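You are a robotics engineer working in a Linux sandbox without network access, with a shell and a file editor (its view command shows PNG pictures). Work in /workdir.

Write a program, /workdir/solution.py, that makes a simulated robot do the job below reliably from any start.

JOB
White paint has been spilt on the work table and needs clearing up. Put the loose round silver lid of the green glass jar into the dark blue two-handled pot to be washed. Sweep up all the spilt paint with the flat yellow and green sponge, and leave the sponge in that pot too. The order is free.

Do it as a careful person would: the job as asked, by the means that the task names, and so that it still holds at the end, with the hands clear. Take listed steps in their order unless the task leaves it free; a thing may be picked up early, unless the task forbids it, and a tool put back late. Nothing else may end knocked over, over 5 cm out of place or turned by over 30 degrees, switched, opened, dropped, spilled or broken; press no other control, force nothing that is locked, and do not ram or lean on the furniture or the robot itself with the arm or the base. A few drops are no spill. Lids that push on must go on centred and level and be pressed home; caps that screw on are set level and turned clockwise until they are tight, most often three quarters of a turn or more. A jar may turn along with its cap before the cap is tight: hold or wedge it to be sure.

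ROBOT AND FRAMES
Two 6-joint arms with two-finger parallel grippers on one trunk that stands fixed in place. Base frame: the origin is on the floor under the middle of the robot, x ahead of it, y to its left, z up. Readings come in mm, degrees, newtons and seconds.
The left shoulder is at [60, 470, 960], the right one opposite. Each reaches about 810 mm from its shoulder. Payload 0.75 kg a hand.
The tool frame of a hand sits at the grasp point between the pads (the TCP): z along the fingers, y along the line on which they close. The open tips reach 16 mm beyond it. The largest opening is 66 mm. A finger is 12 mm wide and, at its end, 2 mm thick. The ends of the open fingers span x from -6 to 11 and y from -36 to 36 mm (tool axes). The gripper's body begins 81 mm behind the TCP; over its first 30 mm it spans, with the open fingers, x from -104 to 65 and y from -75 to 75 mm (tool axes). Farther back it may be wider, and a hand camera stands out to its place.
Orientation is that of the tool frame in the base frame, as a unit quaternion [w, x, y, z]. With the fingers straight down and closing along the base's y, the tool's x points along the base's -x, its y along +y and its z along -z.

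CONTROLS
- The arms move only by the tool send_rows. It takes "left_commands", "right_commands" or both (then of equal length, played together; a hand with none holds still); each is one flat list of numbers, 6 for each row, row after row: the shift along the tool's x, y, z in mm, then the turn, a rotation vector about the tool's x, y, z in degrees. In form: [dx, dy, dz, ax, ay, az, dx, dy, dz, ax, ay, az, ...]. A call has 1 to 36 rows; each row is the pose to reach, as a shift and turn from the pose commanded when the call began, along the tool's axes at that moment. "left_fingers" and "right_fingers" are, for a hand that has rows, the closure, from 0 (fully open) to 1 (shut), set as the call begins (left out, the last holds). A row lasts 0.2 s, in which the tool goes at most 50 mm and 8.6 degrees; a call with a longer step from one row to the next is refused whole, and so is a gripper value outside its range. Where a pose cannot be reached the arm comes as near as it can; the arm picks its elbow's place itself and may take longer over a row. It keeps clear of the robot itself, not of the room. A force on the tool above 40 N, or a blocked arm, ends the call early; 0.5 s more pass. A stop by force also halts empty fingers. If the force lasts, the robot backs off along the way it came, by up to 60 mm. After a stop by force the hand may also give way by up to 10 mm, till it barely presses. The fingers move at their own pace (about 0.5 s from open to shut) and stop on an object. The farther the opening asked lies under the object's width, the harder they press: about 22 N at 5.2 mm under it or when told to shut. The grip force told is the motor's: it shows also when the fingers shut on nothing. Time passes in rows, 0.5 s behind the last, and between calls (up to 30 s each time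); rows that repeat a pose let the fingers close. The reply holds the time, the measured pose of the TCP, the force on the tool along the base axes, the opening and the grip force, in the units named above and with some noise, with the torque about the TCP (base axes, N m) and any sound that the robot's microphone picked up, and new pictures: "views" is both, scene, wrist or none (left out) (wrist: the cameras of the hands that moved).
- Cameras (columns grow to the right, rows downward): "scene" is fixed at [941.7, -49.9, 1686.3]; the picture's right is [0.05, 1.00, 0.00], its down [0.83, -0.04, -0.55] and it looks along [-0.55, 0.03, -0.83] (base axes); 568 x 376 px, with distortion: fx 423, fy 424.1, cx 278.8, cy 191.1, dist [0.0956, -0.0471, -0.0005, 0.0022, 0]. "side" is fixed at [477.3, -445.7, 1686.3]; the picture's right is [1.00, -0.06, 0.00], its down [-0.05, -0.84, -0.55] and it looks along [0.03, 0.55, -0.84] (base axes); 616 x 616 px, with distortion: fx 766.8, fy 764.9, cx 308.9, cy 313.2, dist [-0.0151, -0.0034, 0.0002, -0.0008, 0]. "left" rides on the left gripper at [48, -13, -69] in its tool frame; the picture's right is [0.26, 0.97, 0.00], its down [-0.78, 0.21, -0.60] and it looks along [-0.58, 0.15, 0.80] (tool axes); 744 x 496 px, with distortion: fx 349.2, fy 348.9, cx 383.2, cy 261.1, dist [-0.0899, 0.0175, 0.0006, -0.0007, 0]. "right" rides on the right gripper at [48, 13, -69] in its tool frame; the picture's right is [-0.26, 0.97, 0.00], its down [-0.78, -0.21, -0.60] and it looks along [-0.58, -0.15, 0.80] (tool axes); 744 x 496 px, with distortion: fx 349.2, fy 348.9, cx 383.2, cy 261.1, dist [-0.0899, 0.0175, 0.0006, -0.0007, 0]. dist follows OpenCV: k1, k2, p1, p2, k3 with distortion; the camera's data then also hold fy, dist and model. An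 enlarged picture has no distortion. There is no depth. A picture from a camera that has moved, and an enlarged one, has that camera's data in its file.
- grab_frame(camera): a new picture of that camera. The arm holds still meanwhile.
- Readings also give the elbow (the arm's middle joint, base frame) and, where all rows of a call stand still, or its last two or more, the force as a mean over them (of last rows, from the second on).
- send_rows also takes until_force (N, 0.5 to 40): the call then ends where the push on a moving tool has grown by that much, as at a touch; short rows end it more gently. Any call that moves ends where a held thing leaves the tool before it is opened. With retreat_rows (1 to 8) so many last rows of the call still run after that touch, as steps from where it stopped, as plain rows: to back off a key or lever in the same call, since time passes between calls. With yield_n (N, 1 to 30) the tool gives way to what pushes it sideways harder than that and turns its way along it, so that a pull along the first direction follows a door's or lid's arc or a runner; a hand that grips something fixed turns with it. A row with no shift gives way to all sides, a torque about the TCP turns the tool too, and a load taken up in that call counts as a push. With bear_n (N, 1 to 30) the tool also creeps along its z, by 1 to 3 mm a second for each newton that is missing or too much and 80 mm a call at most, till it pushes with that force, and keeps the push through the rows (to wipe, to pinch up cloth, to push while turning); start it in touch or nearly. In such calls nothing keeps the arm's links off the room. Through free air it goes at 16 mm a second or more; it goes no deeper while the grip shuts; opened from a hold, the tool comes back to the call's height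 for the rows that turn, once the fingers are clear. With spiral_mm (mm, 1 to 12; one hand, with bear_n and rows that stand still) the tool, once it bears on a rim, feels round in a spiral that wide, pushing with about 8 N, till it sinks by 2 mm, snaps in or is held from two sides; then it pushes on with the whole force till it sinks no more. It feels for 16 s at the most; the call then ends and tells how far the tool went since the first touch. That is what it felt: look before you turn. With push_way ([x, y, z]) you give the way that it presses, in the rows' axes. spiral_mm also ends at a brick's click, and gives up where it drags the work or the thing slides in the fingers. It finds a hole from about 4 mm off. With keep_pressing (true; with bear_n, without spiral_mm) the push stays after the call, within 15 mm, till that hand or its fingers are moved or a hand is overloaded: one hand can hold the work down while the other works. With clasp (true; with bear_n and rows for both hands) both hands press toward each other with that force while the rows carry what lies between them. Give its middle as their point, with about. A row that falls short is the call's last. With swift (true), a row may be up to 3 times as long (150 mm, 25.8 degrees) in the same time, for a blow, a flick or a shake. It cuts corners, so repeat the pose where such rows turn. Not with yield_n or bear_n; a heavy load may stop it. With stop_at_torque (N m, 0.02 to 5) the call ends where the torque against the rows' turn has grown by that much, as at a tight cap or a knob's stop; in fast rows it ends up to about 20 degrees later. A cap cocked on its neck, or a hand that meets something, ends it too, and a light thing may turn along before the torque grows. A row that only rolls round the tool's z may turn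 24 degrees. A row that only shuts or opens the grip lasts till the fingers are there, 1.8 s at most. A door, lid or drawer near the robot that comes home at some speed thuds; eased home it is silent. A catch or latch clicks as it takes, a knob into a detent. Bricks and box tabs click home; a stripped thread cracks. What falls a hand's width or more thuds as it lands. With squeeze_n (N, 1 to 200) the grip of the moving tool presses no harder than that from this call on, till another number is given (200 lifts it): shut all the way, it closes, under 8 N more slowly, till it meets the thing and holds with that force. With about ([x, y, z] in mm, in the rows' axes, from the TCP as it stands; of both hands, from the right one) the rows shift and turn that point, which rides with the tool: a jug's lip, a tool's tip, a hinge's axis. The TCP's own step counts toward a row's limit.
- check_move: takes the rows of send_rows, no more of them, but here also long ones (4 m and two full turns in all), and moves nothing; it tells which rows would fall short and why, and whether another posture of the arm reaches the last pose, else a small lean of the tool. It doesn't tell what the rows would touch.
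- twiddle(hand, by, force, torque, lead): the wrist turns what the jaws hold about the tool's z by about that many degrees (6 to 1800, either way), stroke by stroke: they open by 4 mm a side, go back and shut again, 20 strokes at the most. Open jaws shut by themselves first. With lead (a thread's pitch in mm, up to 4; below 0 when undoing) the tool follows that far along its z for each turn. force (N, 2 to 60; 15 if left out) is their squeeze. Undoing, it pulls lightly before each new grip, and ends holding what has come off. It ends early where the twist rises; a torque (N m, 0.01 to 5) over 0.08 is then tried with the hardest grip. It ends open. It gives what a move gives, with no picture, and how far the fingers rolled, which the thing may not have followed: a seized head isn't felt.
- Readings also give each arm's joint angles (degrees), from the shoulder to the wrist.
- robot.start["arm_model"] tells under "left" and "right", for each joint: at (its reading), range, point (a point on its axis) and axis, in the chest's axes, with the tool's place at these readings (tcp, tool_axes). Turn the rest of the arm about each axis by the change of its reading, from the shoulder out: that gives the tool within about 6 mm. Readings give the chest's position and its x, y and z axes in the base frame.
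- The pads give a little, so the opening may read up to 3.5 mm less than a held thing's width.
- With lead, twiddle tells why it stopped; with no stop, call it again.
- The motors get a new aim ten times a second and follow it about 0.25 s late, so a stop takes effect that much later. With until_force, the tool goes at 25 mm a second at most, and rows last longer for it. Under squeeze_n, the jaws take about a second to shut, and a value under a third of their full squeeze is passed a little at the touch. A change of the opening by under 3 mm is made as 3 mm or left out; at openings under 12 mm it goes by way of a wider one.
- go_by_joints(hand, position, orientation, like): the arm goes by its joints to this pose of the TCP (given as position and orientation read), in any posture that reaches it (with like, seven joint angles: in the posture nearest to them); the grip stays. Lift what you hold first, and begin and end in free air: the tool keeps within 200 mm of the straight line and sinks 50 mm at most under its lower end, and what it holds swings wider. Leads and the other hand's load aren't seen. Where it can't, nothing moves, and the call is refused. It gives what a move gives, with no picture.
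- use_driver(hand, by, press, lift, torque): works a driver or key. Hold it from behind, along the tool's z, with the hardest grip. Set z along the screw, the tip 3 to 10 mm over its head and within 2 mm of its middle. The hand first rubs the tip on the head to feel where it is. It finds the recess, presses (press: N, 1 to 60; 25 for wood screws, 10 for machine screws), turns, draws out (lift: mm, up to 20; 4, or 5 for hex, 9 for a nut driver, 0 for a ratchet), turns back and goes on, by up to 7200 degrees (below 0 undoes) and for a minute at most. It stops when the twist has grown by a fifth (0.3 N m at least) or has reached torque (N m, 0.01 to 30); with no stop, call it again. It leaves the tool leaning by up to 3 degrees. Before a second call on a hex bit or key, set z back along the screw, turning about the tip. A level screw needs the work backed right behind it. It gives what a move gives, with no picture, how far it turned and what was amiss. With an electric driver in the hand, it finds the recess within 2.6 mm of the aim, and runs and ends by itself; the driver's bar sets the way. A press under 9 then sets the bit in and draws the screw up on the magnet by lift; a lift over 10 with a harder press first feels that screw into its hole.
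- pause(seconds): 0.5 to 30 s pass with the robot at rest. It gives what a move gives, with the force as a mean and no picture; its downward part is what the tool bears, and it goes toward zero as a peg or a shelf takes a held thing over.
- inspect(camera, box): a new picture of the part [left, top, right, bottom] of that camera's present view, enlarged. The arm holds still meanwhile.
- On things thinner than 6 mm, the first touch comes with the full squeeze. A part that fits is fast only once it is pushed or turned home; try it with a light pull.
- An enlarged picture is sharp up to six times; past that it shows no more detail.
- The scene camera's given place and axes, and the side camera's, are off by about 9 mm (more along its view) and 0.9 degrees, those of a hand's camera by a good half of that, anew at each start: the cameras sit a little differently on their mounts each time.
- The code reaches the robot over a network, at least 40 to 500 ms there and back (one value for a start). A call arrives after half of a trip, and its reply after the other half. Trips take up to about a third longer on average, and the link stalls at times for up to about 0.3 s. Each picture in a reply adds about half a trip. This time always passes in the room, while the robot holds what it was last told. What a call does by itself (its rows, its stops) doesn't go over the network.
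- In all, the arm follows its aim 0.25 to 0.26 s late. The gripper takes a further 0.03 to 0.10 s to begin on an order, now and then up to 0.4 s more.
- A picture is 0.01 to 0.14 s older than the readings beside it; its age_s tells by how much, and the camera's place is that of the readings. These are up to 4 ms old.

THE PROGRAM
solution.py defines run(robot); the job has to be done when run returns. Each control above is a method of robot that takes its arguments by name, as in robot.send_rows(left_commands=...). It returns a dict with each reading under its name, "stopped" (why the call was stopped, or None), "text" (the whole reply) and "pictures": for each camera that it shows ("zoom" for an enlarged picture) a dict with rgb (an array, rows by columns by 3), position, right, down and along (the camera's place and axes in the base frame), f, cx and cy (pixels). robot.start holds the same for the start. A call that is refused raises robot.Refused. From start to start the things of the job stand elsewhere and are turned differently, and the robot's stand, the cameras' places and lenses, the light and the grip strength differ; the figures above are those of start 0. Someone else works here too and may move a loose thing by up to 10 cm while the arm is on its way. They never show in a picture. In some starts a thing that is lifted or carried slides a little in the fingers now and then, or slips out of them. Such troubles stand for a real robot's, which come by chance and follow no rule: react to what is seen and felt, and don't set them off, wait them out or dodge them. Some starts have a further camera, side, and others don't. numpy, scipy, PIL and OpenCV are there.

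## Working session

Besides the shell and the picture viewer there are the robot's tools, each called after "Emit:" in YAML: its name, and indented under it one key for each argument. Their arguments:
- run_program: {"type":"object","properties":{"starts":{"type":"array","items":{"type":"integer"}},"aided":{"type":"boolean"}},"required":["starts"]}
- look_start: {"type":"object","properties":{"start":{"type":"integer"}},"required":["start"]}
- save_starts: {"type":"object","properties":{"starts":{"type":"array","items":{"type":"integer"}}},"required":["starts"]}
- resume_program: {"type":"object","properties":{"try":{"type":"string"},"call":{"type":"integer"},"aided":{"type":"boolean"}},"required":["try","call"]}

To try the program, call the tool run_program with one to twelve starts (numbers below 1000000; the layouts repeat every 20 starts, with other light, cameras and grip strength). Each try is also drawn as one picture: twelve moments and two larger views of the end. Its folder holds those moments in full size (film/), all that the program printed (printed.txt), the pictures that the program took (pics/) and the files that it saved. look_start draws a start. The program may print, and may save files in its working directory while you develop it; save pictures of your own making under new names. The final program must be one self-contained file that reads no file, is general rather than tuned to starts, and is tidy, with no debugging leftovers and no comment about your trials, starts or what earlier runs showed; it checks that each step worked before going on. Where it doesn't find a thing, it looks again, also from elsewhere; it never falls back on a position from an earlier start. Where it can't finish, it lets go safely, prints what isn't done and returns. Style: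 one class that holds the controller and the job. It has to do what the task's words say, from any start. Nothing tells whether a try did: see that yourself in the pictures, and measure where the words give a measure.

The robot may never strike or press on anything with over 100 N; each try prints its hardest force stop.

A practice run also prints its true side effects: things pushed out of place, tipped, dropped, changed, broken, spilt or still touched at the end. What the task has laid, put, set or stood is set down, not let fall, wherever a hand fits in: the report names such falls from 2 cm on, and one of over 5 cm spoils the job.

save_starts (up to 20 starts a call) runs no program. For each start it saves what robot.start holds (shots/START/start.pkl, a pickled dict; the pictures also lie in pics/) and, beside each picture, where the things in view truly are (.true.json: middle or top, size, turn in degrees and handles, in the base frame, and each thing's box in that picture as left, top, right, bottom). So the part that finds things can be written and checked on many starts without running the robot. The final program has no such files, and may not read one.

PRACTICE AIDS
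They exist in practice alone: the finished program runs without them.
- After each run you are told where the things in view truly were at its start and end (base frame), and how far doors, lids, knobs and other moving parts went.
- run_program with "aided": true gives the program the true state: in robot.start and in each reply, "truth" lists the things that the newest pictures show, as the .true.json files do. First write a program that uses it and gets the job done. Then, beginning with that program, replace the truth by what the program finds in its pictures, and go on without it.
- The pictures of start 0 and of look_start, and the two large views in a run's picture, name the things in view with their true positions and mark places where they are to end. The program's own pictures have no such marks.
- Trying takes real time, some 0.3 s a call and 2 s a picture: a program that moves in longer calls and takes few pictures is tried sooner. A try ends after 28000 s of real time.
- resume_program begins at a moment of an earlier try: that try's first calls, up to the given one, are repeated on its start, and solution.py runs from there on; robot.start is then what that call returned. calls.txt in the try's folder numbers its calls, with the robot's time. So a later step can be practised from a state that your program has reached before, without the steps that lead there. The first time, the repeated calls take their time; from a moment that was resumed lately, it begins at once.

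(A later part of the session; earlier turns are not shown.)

```bash
cd /workdir && cat src/c_see.py
```

```text
    # ---- Seeing

    @staticmethod
    def stated_camera(picture):
        camera = shift(*picture['position'])
        axes = np.array([picture['right'], picture['down'], picture['along']]).T
        camera[:3, :3] = Rotation.from_matrix(axes).as_matrix()
        return camera

    def make_view(self, picture, hand=None):
        """A picture with its camera's data and maps (0 to 1) of the colours that the things have."""
        rgb = cv2.GaussianBlur(picture['rgb'].astype(np.float32), (0, 0), .7)
        view = SimpleNamespace(
            hand=hand, rgb=rgb, anchor=self.read_pose(hand) if hand else self.stated_camera(picture),
            focus=np.array([picture['f'], picture.get('fy', picture['f'])]),
            centre=np.array([picture['cx'], picture['cy']]), distortion=picture.get('dist', np.zeros(5)))
        blind = np.zeros(rgb.shape[:2], np.float32)
        if hand:
            finger = FINGER[FINGER[:, 2] > -60] + [0, self.reading[hand + '_grip_width'] / 2, 0]
            for points in (finger, finger * [1, -1, 1], *self.load(hand, 1.15)):
                hull = cv2.convexHull(project(view, place(np.linalg.inv(self.mount[hand]), points)).astype(np.int32))
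                cv2.fillConvexPoly(blind, hull, np.nan)
                cv2.polylines(blind, [hull], True, np.nan, 9)
        red, green, view.blue = np.moveaxis(rgb + 10, 2, 0) + blind
        view.coolness = np.log(view.blue / red)
        view.green = ramp((green - np.maximum(red, view.blue)) / green, -.05, .2)
        view.vivid = ramp((green - view.blue) / green, .3, .55)
        wood_cool, wood_red = self.wood_colour(view, red)
        cool, light = view.coolness - wood_cool, red / wood_red
        plain = ramp(cool, .75, .55) * ramp(view.green, .75, .35)
        view.white = plain * ramp(cool, .06, .26) * ramp(light, .35, .6)
        view.spongy = ramp(np.maximum(view.green, view.vivid), .3, .6)
        view.enamel = np.maximum(plain * ramp(cool, .06, .26) * ramp(light, .3, .9), ramp(view.blue, 240, 265))
        view.silver = plain * ramp(cool, 0, .23) * ramp(light, .2, .35)
        return view

    def uncluttered(self, view, margin):
        """A view's coolness, with NaN at green, yellow and dark things and up to that far round the pot."""
        coolness = np.where((view.green > .5) | (view.vivid > .5) | (view.blue < 45), np.nan, view.coolness)
        if self.pot is not None:
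            pot = place(self.pot, np.vstack([circle(POT_OUTER + margin, z) for z in (0, TABLE - POT_RIM)]))
            cv2.fillConvexPoly(coolness, cv2.convexHull(self.pixels(view, pot).astype(np.int32)), np.nan)
        return coolness

    def wood_colour(self, view, red):
        """The table's coolness and red as a camera sees them; for a hand's, over all its pictures so far."""
        colours = self.wood_colours.get(view.hand, [])
        cool, red = (self.from_above(view, image, TABLE) for image in (self.uncluttered(view, 10), red))
        wooden = WORK_AREA & np.isfinite(cool) & (red > 90)
        if wooden.sum() > 300:
            colours.append((np.percentile(cool[wooden], 25), np.median(red[wooden])))
        return np.median(colours or [(-.38, 235.)], 0)

    def look(self, hand):
        self.send(hand, np.zeros((1, 6)), views='wrist')
        self.check_hold(hand)
        return self.make_view(self.reading['pictures'][hand], hand)

    def fixed_views(self):
        for camera in ('scene', 'side'):
            if camera in self.robot.start['pictures']:
                yield self.make_view(self.robot.grab_frame(camera=camera)['pictures'][camera])

    def camera(self, view, bias=None):
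        if not view.hand:
            return view.anchor
        return nudged(view.anchor, self.bias[view.hand] if bias is None else bias) @ self.mount[view.hand]

    def pixels(self, view, points, bias=None):
        return project(view, place(np.linalg.inv(self.camera(view, bias)), points))

    def from_above(self, view, image, height):
        """The image as a map of the work area at that height, with cells as in GRID."""
        return sample(image, self.pixels(view, np.dstack([GRID, np.full(GRID.shape[:2], height)])))

    def calibrate(self, view):
        """Finds how a hand's camera sits on its mount, from the outline of the open fingers."""
        self.finger_pictures[view.hand].append(view.rgb.mean(2))
        darkness = -np.max(self.finger_pictures[view.hand], 0)
        stated = self.stated_mount[view.hand]
        points, directions = finger_edges()

        def seen(change, points):
            return project(view, place(np.linalg.inv(nudged(stated, change)), points))

        def normals(change):
            along = seen(change, points + .1 * directions) - seen(change, points)
            return along[:, ::-1] * [-1, 1] / np.linalg.norm(along, axis=1)[:, None]

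        shifts = np.mgrid[-18:18.1:1.2, -18:18.1:1.2, -20:20.1:2].reshape(3, -1).T
        change = np.zeros(6)
        outlines, across = seen(change, points - shifts[:, None]), 4 * normals(change)
        smooth = cv2.GaussianBlur(np.maximum(darkness, -130), (0, 0), 2)
        contrast = np.nan_to_num(sample(smooth, outlines - across) - sample(smooth, outlines + across))
        change[:3] = shifts[np.argmax(contrast.mean(1))]
        for reach in (8, 4, 2):
            outward = normals(change)
            edges, strength = steepest_fall(darkness, seen(change, points), outward, reach)
            change = least_squares(
                lambda c: np.r_[((seen(c, points) - edges) * outward).sum(1) * (strength > 8) / .4,
                                c[:3] / 6, c[3:] / .35], change, loss='soft_l1').x
        self.mount[view.hand] = nudged(stated, change)

    def fit(self, view, pose, outlines, doubt, bias_doubt=0., reach=30):
        """Lays a thing's outlines on the edges in a view.

        Each outline is a convex body, a map that is high inside it, and a test for its usable points.
        The doubts say how far the pose and the hand's bias may be off. Returns the pose, the bias and
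        the share of the outlines that lies on edges.
        """
        bias = self.bias.get(view.hand, np.zeros(6))
        scale = np.r_[doubt, bias_doubt * np.array([0, 0, 3, 1, 1, 0])]
        free = np.flatnonzero(scale)

        def state(guess):
            change = np.zeros(12)
            change[free] = guess * scale[free]
            return nudged(pose, change[:6]), bias + change[6:]

        def seen(guess, points):
            thing, hand_bias = state(guess)
            return self.pixels(view, place(thing, points), hand_bias)

        def before_lens(body):
            x, y, z = place(np.linalg.solve(self.camera(view), pose), body).T
            return body[z > .55 * np.hypot(x, y)]

        outlines = [(before_lens(body), image, usable) for body, image, usable in outlines]
        if any(len(body) < 5 for body, _, _ in outlines):
            return pose, bias, 0.
        guess = np.zeros(len(free))
        for width in [reach] + [width for width in (30, 20, 12, 6, 3, 2) if width <= reach]:
            found, sought = [], 0
            for body, image, usable in outlines:
                points, normals = silhouette(body, seen(guess, body))
                edges, strength = steepest_fall(image, seen(guess, points), normals, width)
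                wanted = usable(points) if usable else np.ones(len(points), bool)
                in_sight = np.isfinite(sample(image, seen(guess, points)[None])[0])
                sought += max(np.sum(wanted & in_sight), .25 * wanted.sum())
                found.append(np.c_[points, normals, edges][wanted & (strength > .07)])
            points, normals, edges = np.split(np.vstack(found), [3, 5], axis=1)

            def misses(guess):
                return ((seen(guess, points) - edges) * normals).sum(1) / 1.5

            guess = least_squares(lambda g: np.r_[misses(g), g], guess, f_scale=max(1., width / 10),
                                  loss='soft_l1' if width > 20 else 'cauchy').x
        return *state(guess), np.sum(np.abs(misses(guess)) < 1.4) / max(sought, 1)

    @staticmethod
    def best_match(image, shapes, allowed):
        """The place and number of the shape that best covers a patch of a map, and how well (0 to 1).

        A shape is a function that tells how far points lie outside it.
        """
        best = (None, None, 0.)
        for number, shape in enumerate(shapes):
            distance = shape(STENCIL)
            score = mean_over(image, distance < -4) - mean_over(image, (distance > 4) & (distance < 14))
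            score = np.where(allowed, np.nan_to_num(score), 0)
            cell = np.unravel_index(np.argmax(score), score.shape)
            if score[cell] > best[2]:
                best = (GRID[cell], number, score[cell])
        return best

    def spot_disc(self, view, image, radius, height, allowed, least_score=.35):
        """Roughly where a level disc of that map's colour lies, or None."""
        centre, _, score = self.best_match(self.from_above(view, image, height),
                                           [lambda points: np.linalg.norm(points, axis=-1) - radius], allowed)
        return shift(*centre, height) if score > least_score else None

    def from_pot(self):
        return np.linalg.norm(GRID - self.pot[:2, 3], axis=-1)

    def spot_pot(self, view):
        return self.spot_disc(view, np.maximum(view.white, view.enamel), POT_INNER, POT_RIM,
                              np.abs(GRID[..., 1]) < 300, .2)

    def handle_heading(self, view, pot, default):
        """The way from the pot's near handle, a thin dark rod, to its middle; the default if none shows."""
        headings = range(-110, 50, 2)
        points = np.array([[place(pot @ spin(z=heading), HANDLE_PROBES + (error - HANDLE_REACH, 0, -HANDLE_DROP))
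                            for error in range(-8, 9, 2)] for heading in headings])
        brightness = sample(view.blue, self.pixels(view, points.reshape(len(headings), -1, 3)))
        beyond, rod, inside = np.split(np.log(brightness).reshape(points.shape[:3]), 3, axis=2)
        scores = np.nan_to_num(np.clip(np.minimum(beyond, inside) - rod, 0, .5)).mean(2).max(1)
        return headings[np.argmax(scores)] if scores.max() > .2 else default

    def spot_jar(self, view, lid):
        near = np.linalg.norm(GRID - lid[:2, 3], axis=-1) < 220
        return self.spot_disc(view, view.green, JAR_RADIUS - 4, JAR_FILL, near)

    def spot_lid(self, view):
        """Roughly where a disc of the lid's size is cooler in colour than the wood all round it, or None."""
        height = TABLE + LID_HEIGHT
        coolness = cv2.GaussianBlur(self.from_above(view, self.uncluttered(view, 5), height), (3, 3), 0)
        inner, outer = (np.array([np.roll(coolness, offset, (0, 1))
                                  for offset in np.round(circle(radius / CELL)[::2, :2]).astype(int)])
                        for radius in (LID_FLAT - 10, LID_FLAT + 9))
        steps = ramp(np.fmin.reduce(inner) - outer + 0 * inner, .02, .08)
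        score = np.nansum(steps, 0) / np.maximum(np.isfinite(steps).sum(0), .7 * len(steps))
        score *= (self.from_pot() > POT_OUTER + 15) & (GRID[..., 1] > -100) & (GRID[..., 0] < WORK_BACK - 15)
        score = cv2.GaussianBlur(score, (0, 0), 1.5)
        return shift(*GRID.reshape(-1, 2)[np.argmax(score)], height) if score.max() > .65 else None

    def spot_sponge(self, view):
        headings = np.arange(-50, 130, 10)
        shapes = [lambda points, heading=heading: (np.abs(points @ spin(z=heading)[:2, :2]) - SPONGE[:2]).max(-1)
                  for heading in headings]
        centre, number, score = self.best_match(
            self.from_above(view, view.green, TABLE + 2 * SPONGE[2]), shapes,
            (GRID[..., 0] < WORK_BACK) & (GRID[..., 1] < self.pot[1, 3] + 60))
        return shift(*centre, TABLE + SPONGE[2]) @ spin(z=headings[number]) if score > .45 else None

    def spot_paint(self, view):
        """The cells of GRID that the pool of paint covers, or None."""
        allowed = WORK_AREA & (GRID[..., 1] < self.pot[1, 3] - POT_OUTER)
        coolness = self.from_above(view, view.coolness, TABLE)[allowed]
        wood = np.median(np.r_[coolness[np.isfinite(coolness)], 0])
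        paint = view.white * ramp(view.coolness - wood, .03, .15)
        pool = self.spot_disc(view, paint, 32., TABLE, allowed, .45)
        if pool is None:
            return None
        near = np.linalg.norm(GRID - pool[:2, 3], axis=-1) < 60
        return GRID[near & allowed & (self.from_above(view, paint, TABLE) > .5)]

    def fit_pot(self, view, pot, doubt=25., bias_doubt=1., reach=40):
        """Fits the rim, also with a short reach, at which bright things behind it do not draw it off."""
        rim = (circle(POT_INNER + 2), np.maximum(view.enamel, view.spongy),
               lambda points: np.linalg.norm(points, axis=1) > POT_INNER + 1)
        return max((self.fit(view, pot, [rim], [doubt, doubt, 0, 0, 0, 0], bias_doubt, width) for width in (reach, 12)),
                   key=lambda result: result[2])

    def fit_lid(self, view, lid, doubt=20., bias_doubt=1., reach=30):
        return self.fit(view, lid, [(circle(LID_FLAT), view.silver, None)], [doubt, doubt, 0, 0, 0, 0],
                        bias_doubt, reach)

    def fit_sponge(self, view, sponge, doubt=20., bias_doubt=1., reach=30):
        outlines = [(SPONGE_PAD, view.green, None), (SPONGE_BODY, view.vivid, lambda points: points[:, 2] < 9.01)]
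        return self.fit(view, sponge, outlines, [doubt, doubt, 0, 0, 0, doubt / 2], bias_doubt, reach)

    def fit_free_end(self, view, sponge):
        """Fits the half of the sponge that stands out of the other hand, starting from its yellow patch."""
        foam = self.pixels(view, place(sponge, SPONGE_BODY[SPONGE_BODY[:, 2] < 9.01]))
        expected = cv2.moments(cv2.convexHull(foam.astype(np.float32)))
        middle = np.array([expected['m10'], expected['m01']]) / expected['m00']
        _, _, stats, centres = cv2.connectedComponentsWithStats((view.vivid > .4).astype(np.uint8))
        weights = stats[1:, cv2.CC_STAT_AREA] * (np.linalg.norm(centres[1:] - middle, axis=1) < 130)
        if weights.max(initial=0) < expected['m00'] / 4:
            return sponge, self.bias[view.hand], 0.
        camera = self.camera(view)
        offset = (centres[1 + np.argmax(weights)] - middle) / view.focus * np.linalg.solve(camera, sponge)[2, 3]
        outlines = [(SPONGE_PAD, view.green, lambda points: points[:, 0] > 0),
                    (SPONGE_BODY, view.vivid, lambda points: (points[:, 0] > 0) & (points[:, 2] < 9.01))]
        return self.fit(view, shift(*camera[:3, :2] @ offset) @ sponge, outlines, [6, 6, 6, 4, 4, 4], reach=20)

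    def within_pot(self, image):
        """A map of the newest view of the pot, with NaN outside the pot's opening."""
        rim = self.pixels(self.pot_view, place(self.pot, circle(POT_INNER - 6)))
        return cv2.fillConvexPoly(np.full_like(image, np.nan), rim.astype(np.int32), 0.) + image

    def lid_in_pot(self):
        """The pose of the lid, which is warmer and darker than the pot's enamel, or None. Glare has no colour."""
        view = self.pot_view
        coolness, light = self.within_pot(view.coolness), np.log(self.within_pot(view.blue))
        coloured = np.isfinite(coolness) & (view.rgb.max(2) < 248)
        warmer = (np.median(np.r_[coolness[coloured], 0]) - coolness) * coloured
        darker = np.clip(np.nanmedian(light) - light, 0, .4)
        return self.spot_disc(view, ramp(warmer + darker / 10, .04, .09), LID_RADIUS + 2, POT_FLOOR + LID_HEIGHT / 2,
                              self.from_pot() < POT_INNER - 20, .58)

    def sponge_in_pot(self):
        return np.nanmean(ramp(self.within_pot(self.pot_view.spongy), .5, .9)) > .015

    def paint_in(self, view):
        """A map as in GRID: 1 at the edges of wet paint and at its drops, 0 on bare wood, else NaN."""
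        contrasts = [cv2.GaussianBlur(image, (0, 0), 1) - cv2.GaussianBlur(image, (29, 29), 6)
                     for image in (self.uncluttered(view, 18), np.log(view.blue))]
        contrast = np.minimum(*contrasts)
        paint = cv2.dilate((contrast > .06).astype(np.float32), np.ones((5, 5))) + 0 * contrast
        return np.where(WORK_AREA, np.round(self.from_above(view, paint, TABLE)), np.nan)
```

```bash
cd /workdir && cat src/d_plan.py src/e_sponge.py src/f_lid.py
```

```text
    # ---- Planning

    def shape(self, hand, opening=OPEN):
        """Points on a hand and on what it holds, in its tool frame."""
        return np.vstack([hand_shape(hand, opening), *self.load(hand)])

    @staticmethod
    def rest_pose(hand):
        """Clear of the work, and over the table in case a load slips."""
        side = np.sign(SHOULDER[hand][1])
        return shift(575, 300 * side, JAR_TOP + 85) @ pointing(-20 * side, 35)

    def over_table(self, hand, y, gap):
        """The hand turned as at rest, with the lowest point of its load that far over the table."""
        pose = self.rest_pose(hand)
        return shift(20, y - pose[1, 3], TABLE + gap - place(pose, self.shape(hand))[:, 2].min()) @ pose

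    def clearance(self, points):
        """How far points stay from the pot with its handles, and from the jar; below 0 inside them."""
        room = 1000. if self.pot is None else pot_clearance(self.pot, points)
        if self.jar is None:
            return room
        from_jar = np.linalg.norm(points[:, :2] - self.jar[:2, 3], axis=1)
        return min(room, outside(from_jar - JAR_RADIUS - 10, points[:, 2] - JAR_TOP))

    def stretch(self, hand, poses):
        """A cost for poses that all but straighten the elbow or the wrist."""
        reach = max(self.reach(hand, pose) for pose in poses)
        bend = min(arm_joints(hand, pose)[4] for pose in poses)
        return max(0, reach - EASY_REACH) / 2 + max(0, reach - FULL_REACH) * 5 + max(0, 22 - bend) / 2

    def awkwardness(self, hand, poses, room=12.):
        """How many mm these poses lack in reach, and in room round the open hand."""
        shape = hand_shape(hand)
        points = np.vstack([place(pose, shape) for pose in poses])
        body = points[np.tile(shape[:, 2] < -20, len(poses))]
        return (self.stretch(hand, poses) + max(0, room - self.clearance(points))
                + max(0, TABLE + room - body[:, 2].min()))

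    def vantage(self, hand, target, distance):
        """A pose over the things' tops from which the hand's camera has the target in its clear part."""
        heading = bearing(target - SHOULDER[hand])
        shape = self.shape(hand)

        def pose(way):
            slant, extra = way
            return (shift(*target) @ pointing(heading, slant) @ shift(z=-distance - extra) @ spin(y=16)
                    @ shift(*-self.mount[hand][:3, 3]))

        ways = [way for way in product(range(24, 76, 2), range(0, 300, 20))
                if place(pose(way), shape)[:, 2].min() > JAR_TOP + 5]
        return pose(min(ways, key=lambda way: self.awkwardness(hand, [pose(way)], 25.) + way[1] / 5))

    def travel(self, hand, goal):
        """Goes to a pose in free air, over the pot and the jar where they are in the way."""
        start = self.pose(hand)
        shape = self.shape(hand)
        if self.clearance(place(goal, shape)) < 0:
            raise RuntimeError(f'there is no room for the {hand} hand')
        room = min(25, *(self.clearance(place(pose, shape)) - 1 for pose in (start, goal)))
        for height in range(int(TABLE), int(JAR_TOP) + 200, 20):
            way = [hoisted(hand, pose, max(0, height - pose[2, 3])) for pose in (start, goal)]
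            if all(self.clearance(place(pose, shape)) >= room for pose in line_between(*way, 15)):
                break
        self.move(hand, *way, goal)

    def make_room(self, hand):
        """Sends the other hand away if it is near the pot."""
        [other] = SHOULDER.keys() - {hand}
        if np.linalg.norm(self.pose(other)[:2, 3] - self.pot[:2, 3]) < 200:
            self.travel(other, self.rest_pose(other))

    def back_off(self, hand):
        """Draws a hand out from among the things; an empty one lets go first and ends open."""
        if not self.holding[hand]:
            self.set_fingers(hand, min(OPEN, self.reading[hand + '_grip_width'] + 25))
        if self.pose(hand)[2, 3] < JAR_TOP + 20:
            drawn = self.pose(hand) @ shift(z=-45)
            self.move(hand, drawn, hoisted(hand, drawn, max(0, JAR_TOP + 30 - drawn[2, 3])), pace=10.)
        if not self.holding[hand]:
            self.set_fingers(hand, OPEN)

    def unwind(self, hand):
        """Brings an arm back into its usual posture if its wrist has folded over."""
        *_, twist, bend, _ = self.reading[hand + '_joint angles']
        if bend < 0 or abs(twist) > 100:
            pose = self.rest_pose(hand)
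            self.reading = self.robot.go_by_joints(
                hand=hand, position=pose[:3, 3].tolist(), like=np.insert(arm_joints(hand, pose), 2, 0).tolist(),
                orientation=np.roll(Rotation.from_matrix(pose[:3, :3]).as_quat(), 1).tolist())

    # ---- Finding

    def look_at(self, hand, target, distance):
        self.travel(hand, self.vantage(hand, np.array(target), distance))
        self.bias[hand] = np.r_[0, 0, self.bias[hand][2:]]
        view = self.look(hand)
        if len(self.finger_pictures[hand]) < 3 and self.reading[hand + '_grip_width'] > OPEN - 1:
            self.calibrate(view)
            view = self.make_view(self.reading['pictures'][hand], hand)
        return view

    def settle_on(self, view, rough, fit, **doubts):
        """A thing's exact pose in a view, or None. A good fit also corrects the hand's bias."""
        if rough is None:
            return None
        pose, bias, share = fit(view, rough, **doubts)
        if share < .65 or np.abs(bias[2:]).max() > 12:
            return None
        self.bias[view.hand] = bias
        return pose

    def home_in(self, hand, name, known, fit, spot=None, slack=28., **doubts):
        """Looks closely at a thing that was found, and puts a small shift down to the hand's readings."""
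        view = self.look(hand)
        seen = self.settle_on(view, spot(view) if spot else known, fit, **doubts)
        if seen is None or np.linalg.norm(seen[:3, 3] - known[:3, 3]) > slack:
            raise RuntimeError(f'the {name} is not where it was')
        offset = known[:3, 3] - seen[:3, 3]
        self.bias[hand] = self.bias[hand] + np.r_[offset, 0, 0, 0]
        return shift(*offset) @ seen

    def views_beside_pot(self, hand):
        """Views of the table on that hand's side of the pot, from one viewpoint after another."""
        side = np.sign(SHOULDER[hand][1])
        for x, y in ((630, 220), (640, 330), (700, 170), (590, 130)):
            yield self.look_at(hand, (x, 30 + side * y, TABLE), 300.)
        yield from self.fixed_views()

    def locate(self, hand, name, spot, fit):
        """Looks for a thing until a close view confirms it."""
        for view in self.views_beside_pot(hand):
            rough = spot(view)
            if rough is None:
                continue
            if hand == 'left':
                self.note_jar(view, rough)
            view = self.look_at(hand, rough[:3, 3], 200.)
            pose = self.settle_on(view, spot(view), fit)
            if pose is not None:
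                return pose
        raise RuntimeError(f'the {name} is not to be seen')

    def note_jar(self, view, lid):
        jar = self.spot_jar(view, lid)
        if jar is not None:
            self.jar = jar

    def pot_guesses(self, hand):
        """Where the pot was last, then where it shows from one viewpoint after another."""
        yield self.pot
        yield from map(self.spot_pot, self.fixed_views())
        for y in (100, -100):
            yield self.spot_pot(self.look_at(hand, (TABLE_FRONT + 35, y, POT_RIM), 320.))

    def find_pot(self):
        """Finds the pot with a free hand's camera, and its handles where they show."""
        hand = 'right' if self.holding['left'] else 'left'
        for rough in (guess for guess in self.pot_guesses(hand) if guess is not None):
            self.pot = shift(*rough[:3, 3]) @ spin(z=self.pot_heading or 0)
            self.make_room(hand)
            for distance in (200., 270.):
                aim = self.pot[:3, 3]
                self.pot_view = self.look_at(hand, aim - (100, 0, 0), distance)
                pot = self.settle_on(self.pot_view, self.spot_pot(self.pot_view), self.fit_pot, bias_doubt=2.)
                if pot is None:
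                    continue
                self.pot_heading = self.handle_heading(self.pot_view, pot, self.pot_heading)
                self.pot = pot @ spin(z=self.pot_heading or 0)
                if np.linalg.norm(pot[:3, 3] - aim) < 45 and self.pot_heading is not None:
                    self.pot_least_y = min(self.pot_least_y, pot[1, 3])
                    return
        raise RuntimeError('the pot with its handles is not to be seen')

    # ---- The sponge and the paint

    def pick_sponge(self):
        """Takes the sponge across its width, which is all but the full opening: one finger goes first."""
        hand = 'right'
        sponge = self.locate(hand, 'sponge', self.spot_sponge, self.fit_sponge)

        def grasp(way, depth, inward=0., lean=0., back=0.):
            """The hand with its first fingertip so deep below the top and so far into the sponge's side."""
            turn, tilt, least_lean = way
            return (sponge @ spin(z=turn) @ shift(-24 - back, inward - SPONGE[1], SPONGE[2] - depth)
                    @ spin(x=max(lean, least_lean)) @ pointing(0, tilt) @ shift(*[0, OPEN / 2, 0] - FINGERTIPS))

        def look_again(doubt):
            return self.home_in(hand, 'sponge', sponge, self.fit_sponge, doubt=doubt, bias_doubt=doubt / 20,
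                                reach=12 if doubt < 10 else 30)

        def poses(way):
            return [grasp(way, 21), grasp(way, -5, -5, 14)]

        ways = list(product((0, 180), range(24, 58, 2), (0, 4, 7)))
        way = min(ways, key=lambda way: self.stretch(hand, poses(way)) + way[1] / 4 + way[2] / 2)
        self.draw_pot_near(needed=np.vstack([place(pose, hand_shape(hand)) for pose in poses(way)]))
        way = min(ways, key=lambda way: self.awkwardness(hand, poses(way), 15.) + way[1] / 4 + way[2] / 2)
        self.travel(hand, grasp(way, -25, -5, 14, 10))
        sponge = look_again(15.)
        self.move(hand, grasp(way, -8, -5, 14), grasp(way, 7, -5, 14), pace=8.)
        sponge = look_again(5.)
        self.move(hand, grasp(way, 7, 3, 14), pace=4.)
        sponge = look_again(5.)
        self.move(hand, *[grasp(way, 7, step / 2, 14 - 3.5 * step) for step in range(1, 5)], pace=8.)
        sponge = look_again(5.)
        self.move(hand, grasp(way, 21), pace=5.)
        sponge = look_again(5.)
        if self.pose(hand)[2, 3] > grasp(way, 13)[2, 3]:
            raise RuntimeError('the fingers do not get down round the sponge')
        held = np.linalg.solve(self.pose(hand), sponge)
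        self.set_fingers(hand, 36.)
        if not self.grips_something(hand):
            raise RuntimeError('the fingers missed the sponge')
        self.take_on(hand, 'sponge', SPONGE_BODY, shift(y=-held[1, 3]) @ held)
        self.lift(hand, 30)

    def sponge_at(self, x, y, gap):
        """The right hand's pose with its sponge level, that far over this place on the table."""
        grip = np.linalg.inv(self.holding['right'].pose)
        return shift(x, y, TABLE + SPONGE[2] + gap) @ spin(z=-5 - bearing(grip[:3, 2])) @ grip

    def find_paint(self):
        for view in self.views_beside_pot('right'):
            paint = self.spot_paint(view)
            if paint is not None:
                return paint
        raise RuntimeError('the paint is not to be seen')

    def wipe(self, paint):
        """Strokes from both sides toward the paint's middle, lane by lane, so that none is pushed outward."""
        (front, right), (back, left) = paint.min(0), paint.max(0)
        lanes = int((back - front) / 85) + 1
        for x in np.linspace(front, back, 2 * lanes + 1)[1::2]:
            middle = (left + right) / 2
            clear = next((y for y in np.arange(left + 25, right - 60, -5)
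                          if self.clearance(place(self.sponge_at(x, y, 0), self.shape('right'))) > 15), None)
            if clear is None:
                raise RuntimeError('the pot stands in the way of the sponge')
            strokes = [(clear, middle - 20), (right - 25, middle + 10), (middle + 25, middle - 10)]
            self.travel('right', self.sponge_at(x, clear, 25))
            self.move('right', *[self.sponge_at(x, min(y, clear), gap) for start, end in strokes
                                 for y, gap in ((start, 20), (start, -8), (end, -8), (end, 20))], pace=12.)

    def paint_left(self, distance):
        """The drops that the left hand's camera finds round the pool's place, with the sponge's shadow off it."""
        low, high = self.paint.min(0) - (50, 90), self.paint.max(0) + (50, 90)
        self.travel('right', self.over_table('right', low[1] - 130, 20))
        view = self.look_at('left', (*(low + high) / 2, TABLE), distance)
        corners = self.pixels(view, np.array([(x, y, TABLE) for x, y in product(*zip(low, high))]))
        size = view.rgb.shape[1::-1]
        box = np.clip([corners.min(0), corners.max(0)], 0, size).astype(int).ravel().tolist()
        zoom = self.make_view(self.robot.inspect(camera='left', box=box)['pictures']['zoom'], 'left')
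        self.find_pot()
        paint = self.paint_in(zoom)
        wiped = np.all((GRID > self.paint.min(0)) & (GRID < self.paint.max(0)), axis=-1)
        if np.isfinite(paint[wiped]).mean() < .7:
            raise RuntimeError('the wiped area is hidden')
        return GRID[(paint == 1) & np.all((GRID > low) & (GRID < high), axis=-1)]

    def hand_over(self):
        """Passes the sponge to the left hand, which reaches deeper into the pot, and which takes it by its faces."""
        held = self.holding['right'].pose
        if held[2, 0] < 0:
            held = held @ spin(z=180)
        self.travel('right', self.rest_pose('right'))
        self.travel('right', HANDOVER @ np.linalg.inv(held))
        sponge = self.pose('right') @ held

        def grasp(back=0.):
            return sponge @ shift(26, 10) @ spin(x=-90) @ pointing(180, 40) @ shift(*-FINGERTIPS) @ shift(z=-back)

        self.travel('left', grasp(80))
        for back in (40, 0):
            sponge, _, share = self.fit_free_end(self.look('left'), sponge)
            if share < .4:
                raise RuntimeError('the sponge is not clearly seen in the right hand')
            self.move('left', grasp(back + 30), grasp(back), pace=10.)
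        taken = np.linalg.solve(self.pose('left'), sponge)
        self.set_fingers('left', 10.)
        if not self.grips_something('left'):
            self.let_go('left')
            self.move('left', grasp(80), pace=10.)
            raise RuntimeError('the left hand missed the sponge')
        self.take_on('left', 'sponge', SPONGE_BODY, shift(y=-taken[1, 3]) @ taken)
        self.let_go('right')
        self.move('right', self.pose('right') @ shift(z=-70), pace=10.)
        self.move('right', self.rest_pose('right'))

    # ---- The lid

    def pick_lid(self):
        hand = 'left'
        self.lid = lid = self.locate(hand, 'lid', self.spot_lid, self.fit_lid)
        heading = bearing(lid[:3, 3] - SHOULDER[hand])

        def grasp(turn, tilt, back=0.):
            return (lid @ shift(z=back / 2 - LID_HEIGHT / 2) @ pointing(heading + turn, tilt)
                    @ shift(-3, 0, -12.5 - back))

        way = min(product(range(-60, 61, 10), range(5, 46, 5)), key=lambda way: (
            self.awkwardness(hand, [grasp(*way, back) for back in (0, 35)])
            + abs(way[0]) / 30 + abs(way[1] - 35) / 10))
        for _ in range(3):
            self.travel(hand, grasp(*way, 35))
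            self.home_in(hand, 'lid', lid, self.fit_lid, self.spot_lid, bias_doubt=.7)
            if np.linalg.norm(step_between(self.pose(hand), grasp(*way, 35))[:3]) < 8:
                break
        self.move(hand, grasp(*way, 20), grasp(*way), pace=8.)
        if abs(self.pose(hand)[2, 3] - grasp(*way)[2, 3]) > 2:
            self.move(hand, grasp(*way), pace=4.)
        held = np.linalg.solve(self.pose(hand), lid)
        self.set_fingers(hand, 0.)
        if abs(self.reading[hand + '_grip_width'] - 2 * LID_RADIUS) > 6:
            raise RuntimeError('the fingers missed the lid')
        self.take_on(hand, 'lid', LID_BODY, shift(y=-held[1, 3]) @ held)
        self.lid = None
        self.lift(hand, 30)
```

```bash
cd /workdir && cat src/g_pot.py src/h_job.py src/z_run.py
```

```text
    # ---- The pot

    def pot_is_at(self, pose, within=22.):
        offset = step_between(pose, self.pot)
        return np.linalg.norm(offset[:3]) < within and abs(offset[5]) < 16

    def confirm_pot(self, hand):
        """Checks on the pot, by the part of its rim that a hand close by sees.

        Where the full view has found the pot unmoved after a failed check, the hand's readings or its
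        close view were at fault, and the check only serves to correct the readings.
        """
        unmoved = self.doubted_pot is not None and self.pot_is_at(self.doubted_pot, 10.)
        self.doubted_pot = None
        try:
            self.home_in(hand, 'pot', self.pot, self.fit_pot, slack=45. if unmoved else 28.,
                         doubt=1.5, bias_doubt=.12, reach=30)
        except RuntimeError:
            if not unmoved:
                self.doubted_pot = self.pot
                raise

    def handle_grasp(self, way, back=0.):
        """A hand with the bar of the near handle between its fingertips."""
        tilt, lean, roll = way
        return (self.pot @ shift(-HANDLE_REACH, lean / 5, -HANDLE_DROP) @ pointing(0, tilt, lean, roll)
                @ shift(-3, 0, -2 - back))

    def pot_motion(self, goal):
        """The motion that brings the pot's middle to the goal, turned as it was before it was first slid."""
        home = self.pot if self.pot_home is None else self.pot_home
        return shift(*goal - home[:2, 3]) @ home @ np.linalg.inv(self.pot)

    def handle_way(self, hand, goal):
        """The best way for a hand to take the handle and slide the pot to the goal, and its cost."""
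        motion = self.pot_motion(goal)

        def cost(way):
            grasp = self.handle_grasp(way)
            poses = [self.handle_grasp(way, 45), grasp, motion @ grasp]
            return self.stretch(hand, poses) + np.hypot(*way[:2]) / 10 + abs(arm_joints(hand, grasp)[5]) / 50

        way = min(product(range(0, 61, 5), range(-40, 41, 5), (90, -90)), key=cost)
        return way, cost(way)

    def slide_pot(self, goal):
        """Slides the pot by its near handle until its middle is at the goal; the left hand does it if it is free."""
        hand = 'right' if self.holding['left'] else 'left'
        if self.handle_way(hand, goal)[1] > 25:
            self.set_aside('left')
            raise RuntimeError(f'the {hand} hand does not reach the handle')
        if hand == 'right':
            self.find_pot()
        way, _ = self.handle_way(hand, goal)
        self.set_fingers(hand, 34.)
        approach = self.handle_grasp(way, 45)
        camera_height = (approach @ self.mount[hand])[2, 3]
        self.travel(hand, hoisted(hand, approach, max(0, POT_RIM + 60 - camera_height)))
        self.confirm_pot(hand)
        self.move(hand, self.handle_grasp(way, 35), self.handle_grasp(way), pace=8.)
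        self.set_fingers(hand, 0.)
        if not self.grips_something(hand):
            raise RuntimeError('the fingers missed the handle')
        if self.pot_home is None:
            self.pot_home = self.pot
        motion = self.pot_motion(goal)
        self.move(hand, motion @ self.pose(hand), pace=6.)
        self.pot = meant = motion @ self.pot
        self.back_off(hand)
        self.find_pot()
        if not self.pot_is_at(meant):
            raise RuntimeError('the pot has not followed the hand')

    def draw_pot_near(self, needed=None):
        """Slides the pot to where the left hand reaches its floor, as far as the lid and the jar allow.

        It also goes clear of the needed points, if there are any.
        """
        start = self.pot[:2, 3]
        rooms = ((self.lid, LID_RADIUS + 25), (self.jar, JAR_RADIUS + 30))
        neighbours = [(thing[:2, 3], POT_OUTER + room) for thing, room in rooms if thing is not None]

        def cost(goal):
            way = np.linspace(start, goal, 8)[1:]
            crowding = sum(max(0, room - np.linalg.norm(way - thing, axis=1).min()) for thing, room in neighbours)
            lack = max(0, np.linalg.norm(goal - SHOULDER['left'][:2]) - NEAR_ENOUGH)
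            if needed is not None:
                lack += 2 * max(0, 28 - pot_clearance(shift(*goal - start) @ self.pot, needed))
            return lack + 5 * crowding + np.linalg.norm(goal - start) / 4

        goals = product(np.arange(TABLE_FRONT + 90, WORK_BACK - 50, 8), self.pot_least_y + np.arange(0, 250, 5))
        goal = min(np.array(list(goals)), key=cost)
        if cost(start) - cost(goal) > 12:
            self.slide_pot(goal)

    def sinking_room(self, points, margin=7.):
        """How far points can sink till they rest in the pot or come near its rim, a handle or the table."""
        x, y, _ = place(np.linalg.inv(self.pot), points).T
        radius = np.hypot(x, y)
        on_lid = self.lid_spot is not None and np.linalg.norm(np.c_[x, y] - self.lid_spot, axis=1) < LID_RADIUS + margin
        floors = np.select([radius < POT_INNER - margin, radius < POT_OUTER + margin,
                            (abs(x) < HANDLE_REACH + 4 + margin) & (abs(y) < HANDLE_HALF_WIDTH + 4 + margin)],
                           [POT_FLOOR + LID_HEIGHT * on_lid, POT_RIM + margin, POT_RIM - HANDLE_DROP + 4 + margin],
                           TABLE + margin)
        return (points[:, 2] - floors).min()

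    def facing_pot(self):
        """The pot's middle, with the x axis pointing away from the left shoulder."""
        return shift(*self.pot[:3, 3]) @ spin(z=bearing(self.pot[:3, 3] - SHOULDER['left']))

    def lowest_release(self, opening, most_lean):
        """The pose of the left hand that brings what it holds lowest into the pot."""
        [load] = self.load('left')
        shape = self.shape('left', opening)
        frame = self.facing_pot()

        def release(way):
            pose = frame @ shift(*way[:2]) @ pointing(*way[2:])
            return shift(z=-self.sinking_room(place(pose, shape))) @ pose

        def cost(way):
            pose = release(way)
            points = place(pose, load)
            crowding = max(0, np.linalg.norm(points[:, :2] - self.pot[:2, 3], axis=1).max() - POT_INNER + 12)
            return points[:, 2].mean() + 5 * crowding + 2 * self.stretch('left', [pose]) + np.hypot(way[2], way[4]) / 5

        bounds = [(-60, 60), (-60, 60), (-45, 45), (10, 65), (-most_lean, most_lean)]
        return release(differential_evolution(cost, bounds, seed=0, maxiter=80, tol=0, polish=False).x)

    def set_into_pot(self, opening, most_lean):
        """Sets what the left hand holds down in the pot."""
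        hand = 'left'
        self.draw_pot_near()
        self.make_room(hand)
        self.travel(hand, self.facing_pot() @ shift(-40, 0, 90) @ pointing(0, 40))
        self.confirm_pot(hand)
        release = self.lowest_release(opening, most_lean)
        points = place(release, self.load(hand)[0])
        if points[:, 2].min() > POT_FLOOR + 30:
            raise RuntimeError('the floor of the pot is out of reach')
        self.move(hand, *[hoisted(hand, release, height) for height in (120, 55, 15)], pace=12.)
        self.move(hand, release, pace=4.)
        self.let_go(hand, opening)
        self.move(hand, *[hoisted(hand, release, height) for height in (55, 125)], pace=12.)
        self.let_go(hand)
        self.find_pot()

    # ---- The job

    def put_lid_in_pot(self):
        if 'lid' not in self.handled or (not self.holding['left'] and self.lid_in_pot() is None):
            self.lid = self.locate('left', 'lid', self.spot_lid, self.fit_lid)
            self.draw_pot_near()
            self.pick_lid()
        if self.holding['left']:
            self.set_into_pot(OPEN, 25.)
        lid = self.lid_in_pot()
        if lid is None:
            raise RuntimeError('the lid does not show in the pot')
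        self.lid_spot = np.linalg.solve(self.pot, lid)[:2, 3]

    def clear_up_paint(self):
        """Wipes the pool, then a wider area again and again until two looks in a row find no drop."""
        if self.paint is None:
            self.paint = self.find_paint()
        if not self.holding['right']:
            self.pick_sponge()
        self.wipe(self.paint)
        drops, clean_looks = [], 0
        for _ in range(6):
            self.wipe(np.vstack([self.paint - (20, 0), self.paint + (20, 0), *drops]))
            drops = self.paint_left(330. + 50 * clean_looks)
            clean_looks = 0 if len(drops) else clean_looks + 1
            if clean_looks == 2:
                return
        raise RuntimeError('drops of paint are left')

    def put_sponge_in_pot(self):
        if 'sponge' not in self.handled or not (any(self.holding.values()) or self.sponge_in_pot()):
            self.pick_sponge()
        if self.holding['right']:
            self.draw_pot_near()
            self.hand_over()
        if self.holding['left']:
            self.set_into_pot(50., 1.)
        if not self.sponge_in_pot():
            raise RuntimeError('the sponge does not show in the pot')

    def put_pot_back(self):
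        if self.pot_home is not None and not self.pot_is_at(self.pot_home):
            self.slide_pot(self.pot_home[:2, 3])

    def set_aside(self, hand):
        """Sets whatever a hand still holds down on a free part of the table."""
        if not self.holding[hand]:
            return
        spots = [self.over_table(hand, np.sign(SHOULDER[hand][1]) * y, 2) for y in (380, 420, 340, 300, 460, 260)]
        spot = max(spots, key=lambda pose: min(30, self.clearance(place(pose, self.shape(hand)))))
        self.travel(hand, hoisted(hand, spot, 30))
        self.move(hand, spot, pace=6.)
        self.let_go(hand)
        self.back_off(hand)

    def withdraw(self):
        for hand in SHOULDER:
            self.travel(hand, self.rest_pose(hand))

    def attempt(self, step):
        """Runs a step until it works, six times at most, and tells whether it did."""
        troubles = (RuntimeError, ValueError, cv2.error, self.robot.Refused)
        remedies = [partial(remedy, hand) for remedy in (self.back_off, self.unwind) for hand in SHOULDER]
        remedies += [partial(self.set_aside, 'right'), self.find_pot]
        for _ in range(6):
            try:
                step()
                return True
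            except troubles as trouble:
                print(f'Trouble: {trouble}.')
            for remedy in remedies:
                with suppress(*troubles):
                    remedy()
        return False

    def do_job(self):
        if not self.attempt(self.find_pot):
            print('Not done: the whole job, as the pot is not to be seen.')
            return
        steps = {'the lid is not in the pot': self.put_lid_in_pot,
                 'the lid is not let go': partial(self.set_aside, 'left'),
                 'the paint is not all swept up': self.clear_up_paint,
                 'the sponge is not in the pot': self.put_sponge_in_pot,
                 'the sponge is not let go': partial(self.set_aside, 'left'),
                 'the pot is not back in its place': self.put_pot_back,
                 'the hands are not clear of the work': self.withdraw}
        lacks = [lack for lack, step in steps.items() if not self.attempt(step)]
        print(f'Not done: {"; ".join(lacks)}.' if lacks else 'The job is done.')


def run(robot):
    PaintCleaner(robot).do_job()
```

```bash
cd /workdir && for s in 110 238536; do echo == $s; grep -n -B14 -A6 "has not followed" runs/039_start$s/dbg.txt | cut -c1-230; done
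```

```text
== 110
15-   25 l to [498.   6. 950. -98.  14.  26.] e [-1.6  0.6  1.1] 0.1 Fz -2.5 w 34.0 0.1
16-   27 l send 0 w 9.5 29.3
17-   30 l to [458.  33. 953. -98.  14.  26.] e [1.3 0.1 2.6] 0.8 Fz -0.9 w 9.5 29.0
18-   32 l send 34 w 34.5 0.1
19-   34 l to [ 439.   47. 1001.  -99.   14.   27.] e [-0.9  0.1 -0.4] 0.1 Fz 1.1 w 34.5 0.0
20-   36 l send 66 w 65.5 0.1
21-   40 l to [ 464.   78. 1070.  -46.   24.    0.] e [-2.   1.9 14.3] 1.6 Fz -12.8 w 65.5 0.0
22-      match [638.  12.] 0 0.83
23-      fit v05 [635.7  15.1 960.    0.    0.    0. ] d [-2.3  3.1  0. ] bias [-1.9  0.2 -0.7] q 1.00
24-      fit v05 [635.7  15.1 960.    0.    0.    0. ] d [-2.3  3.1  0. ] bias [-1.9  0.2 -0.7] q 1.00
25-   44 l to [ 468.   99. 1117.  -44.   28.    0.] e [-0.8  0.4  2.4] 0.3 Fz -3.3 w 65.5 0.0
26-      match [638.  16.] 0 0.89
27-      fit v06 [636.1  15.3 960.    0.    0.    0. ] d [-1.9 -0.7  0. ] bias [-1.9  0.  -0.6] q 0.94
28-      fit v06 [636.1  15.3 960.    0.    0.    0. ] d [-1.9 -0.7  0. ] bias [-1.9  0.1 -0.6] q 0.94
29:TROUBLE Trouble: the pot has not followed the hand.
30-   46 l send 66 w 65.5 0.1
31-   48 l send 66 w 65.5 0.0
32-   49 r send 66 w 66.0 0.0
33-   50 r send 66 w 66.0 0.0
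34-   53 l to [ 500.   68. 1064.  -44.   30.   -0.] e [1.8 1.3 0.7] 0.8 Fz -9.5 w 65.5 0.1
35-      match [634.  12.] 0 0.68
== 238536
38-   66 l send 0 w 9.6 33.3
39-   70 l send None w 0.0 25.1 stopped in row 11 (left hand): the held thing left the tool; the commanded pose is now the measured one
40-   73 l to [466.  74. 952. -97.  14.  21.] e [-0.3 -0.9  0. ] 0.4 Fz 0.4 w 0.0 25.7
41-   76 l send 25 w 24.8 0.1
42-   78 l to [450.  85. 998. -97.  15.  21.] e [-3.   2.5  7.9] 0.7 Fz -3.9 w 24.8 0.1
43-   80 l send 66 w 66.0 0.1
44-   84 l to [ 469.  120. 1070.  -42.   20.    0.] e [-0.6  0.6 -1.7] 0.4 Fz -12.2 w 66.0 0.0
45-      match [668.  94.] 0 0.81
46-      fit v10 [665.8  98.9 960.    0.    0.    0. ] d [-2.2  4.9  0. ] bias [ 0.9 -0.9  0.3] q 0.90
47-      fit v10 [665.6  99.  960.    0.    0.    0. ] d [-2.4  5.   0. ] bias [ 0.4 -0.8  0.3] q 0.90
48-   88 l to [ 491.  170. 1120.  -36.   24.    0.] e [-1.1  1.8 -2. ] 0.7 Fz 1.2 w 66.0 0.0
49-      match [666.  96.] 0 0.94
50-      fit v11 [667.3  97.9 960.    0.    0.    0. ] d [1.3 1.9 0. ] bias [ 0.7 -0.8  0.3] q 0.89
51-      fit v11 [667.2  97.9 960.    0.    0.    0. ] d [1.2 1.9 0. ] bias [ 0.7 -0.8  0.3] q 0.89
52:TROUBLE Trouble: the pot has not followed the hand.
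53-   91 l send 66 w 66.0 0.1
54-   93 l send 66 w 66.0 0.0
55-   94 r send 66 w 66.0 0.1
56-   96 r send 66 w 66.0 0.1
57-   99 l to [ 528.  143. 1067.  -36.   24.   -0.] e [ 0.3  0.6 -2.1] 0.2 Fz -8.1 w 66.0 0.0
58-      match [666.  94.] 0 0.92
```

```bash
cd /workdir && cat dev/dbg.py; ls runs/039_start110 | head -80
```

```text
# ======== dev harness
import pickle as _pk, time as _tm
np.set_printoptions(suppress=True, precision=1, linewidth=220)
_T=open('dbg.txt','w'); _LOG=[]; _N=[0]
def say(*a): print(*a,file=_T,flush=True)
def _wrap(name):
    def deco(f):
        orig=getattr(PaintCleaner,name); setattr(PaintCleaner,name,lambda s,*a,**k: f(orig,s,*a,**k))
    return deco
def _desc(T): return np.r_[T[:3,3],Rotation.from_matrix(T[:3,:3]).as_rotvec(degrees=True)]
def _hd(T): return np.r_[T[:3,3],Rotation.from_matrix(T[:3,:3]@np.diag([-1,1,-1.])).as_euler('ZYX',degrees=True)*[1,-1,1]]
@_wrap('move')
def _(o,s,h,*g,**k):
    try: return o(s,h,*g,**k)
    finally:
        p=s.pose(h); r=s.reading
        say('%5.0f'%r['time'],h[0],'to',_hd(g[-1]).round(),'e',p[:3,3]-g[-1][:3,3],'%.1f'%np.linalg.norm(step_between(p,g[-1])[3:]),'Fz',r[h+'_wrist_force'][2],'w',r[h+'_grip_width'],r[h+'_finger_force'])
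@_wrap('send')
def _(o,s,h,rows,closure=None,**k):
    try: return o(s,h,rows,closure,**k)
    finally:
        r=s.reading; extra=[l[:110] for l in r['text'].split('\n') if not l.startswith(('left_','right_','chest','time','truth')) and 'allow a turn' not in l and 'picture' not in l and len(l)<400 and l.strip()]
        if closure is not None or extra: say('%5.0f'%r['time'],h[0],'send',closure if closure is None else round(66*(1-closure)),'w',r[h+'_grip_width'],r[h+'_finger_force'],*extra[:2])
@_wrap('make_view')
def _(o,s,pic,hand=None):
    v=o(s,pic,hand)
    if not _LOG or _LOG[-1]['pic'] is not pic:
        _LOG.append(dict(pic=pic,hand=hand,reading={k:x for k,x in s.reading.items() if k!='pictures'}))
    _LOG[-1].update(bias={h:b.copy() for h,b in s.bias.items()},mount=dict(s.mount),pot=s.pot,holding=dict(s.holding),more=dict(jar=s.jar,paint=s.paint,wood_colours={h:list(x) for h,x in s.wood_colours.items()}))
    v.n=len(_LOG)-1; v.img=np.ascontiguousarray(pic['rgb'][:,:,::-1]); cv2.imwrite('v%02d.jpg'%v.n,v.img); return v
@_wrap('fit')
def _(o,s,v,pose,outl,*a,**k):
    P,b,q=o(s,v,pose,outl,*a,**k); say('      fit v%02d'%v.n,_desc(P),'d',P[:3,3]-pose[:3,3],'bias',b[2:5],'q %.2f'%q)
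    for body,_,us in outl:
        pts,_=silhouette(body,s.pixels(v,place(P,body),b))
        if us: pts=pts[us(pts)]
        for x in s.pixels(v,place(P,pts),b): cv2.circle(v.img,tuple(np.round(x).astype(int).tolist()),1,(0,0,255),-1)
    cv2.imwrite('v%02d.jpg'%v.n,v.img); return P,b,q
@_wrap('best_match')
def _(o,s,*a,**k):
    r=o(*a,**k); say('      match',r[0],r[1],'%.2f'%r[2]); return r
@_wrap('paint_left')
def _(o,s,*a):
    r=o(s,*a); say('drops',len(r),s.paint.min(0),s.paint.max(0)); return r
@_wrap('lowest_release')
def _(o,s,*a):
    r=o(s,*a); p=place(r,s.load('left')[0]); say('release',s.holding['left'].name,p.mean(0),p[:,2].min(),'reach %.0f'%s.reach('left',r),'D %.0f'%np.linalg.norm(s.pot[:2,3]-SHOULDER['left'][:2])); return r
@_wrap('slide_pot')
def _(o,s,g): say('way slide',s.pot[:2,3],g); return o(s,g)
_print=print
def print(*a,**k):
    _print(*a,**k)
    if 'file' not in k: say('TROUBLE' if str(a[0]).startswith('Trouble') else 'PRINT',*a)
_run=run
def run(robot):
    try: _run(robot)
    finally: _pk.dump(_LOG,open('log.pkl','wb'))
import traceback as _tb
_run2=run
def run(robot):
    try: _run2(robot)
    except Exception as e: print('EXC',repr(e),[(f.name,f.lineno) for f in _tb.extract_tb(e.__traceback__) if f.name not in('_','<lambda>')][2:])
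calls.txt
dbg.txt
film
film.png
log.pkl
pics
printed.txt
solution.py
v00.jpg
v01.jpg
v02.jpg
v03.jpg
v04.jpg
v05.jpg
v06.jpg
v07.jpg
v08.jpg
v09.jpg
v10.jpg
v11.jpg
v12.jpg
v13.jpg
v14.jpg
v15.jpg
v16.jpg
v17.jpg
v18.jpg
v19.jpg
v20.jpg
v21.jpg
v22.jpg
v23.jpg
v24.jpg
v25.jpg
v26.jpg
v27.jpg
v28.jpg
v29.jpg
v30.jpg
v31.jpg
v32.jpg
v33.jpg
v34.jpg
v35.jpg
v36.jpg
v37.jpg
v38.jpg
v39.jpg
```

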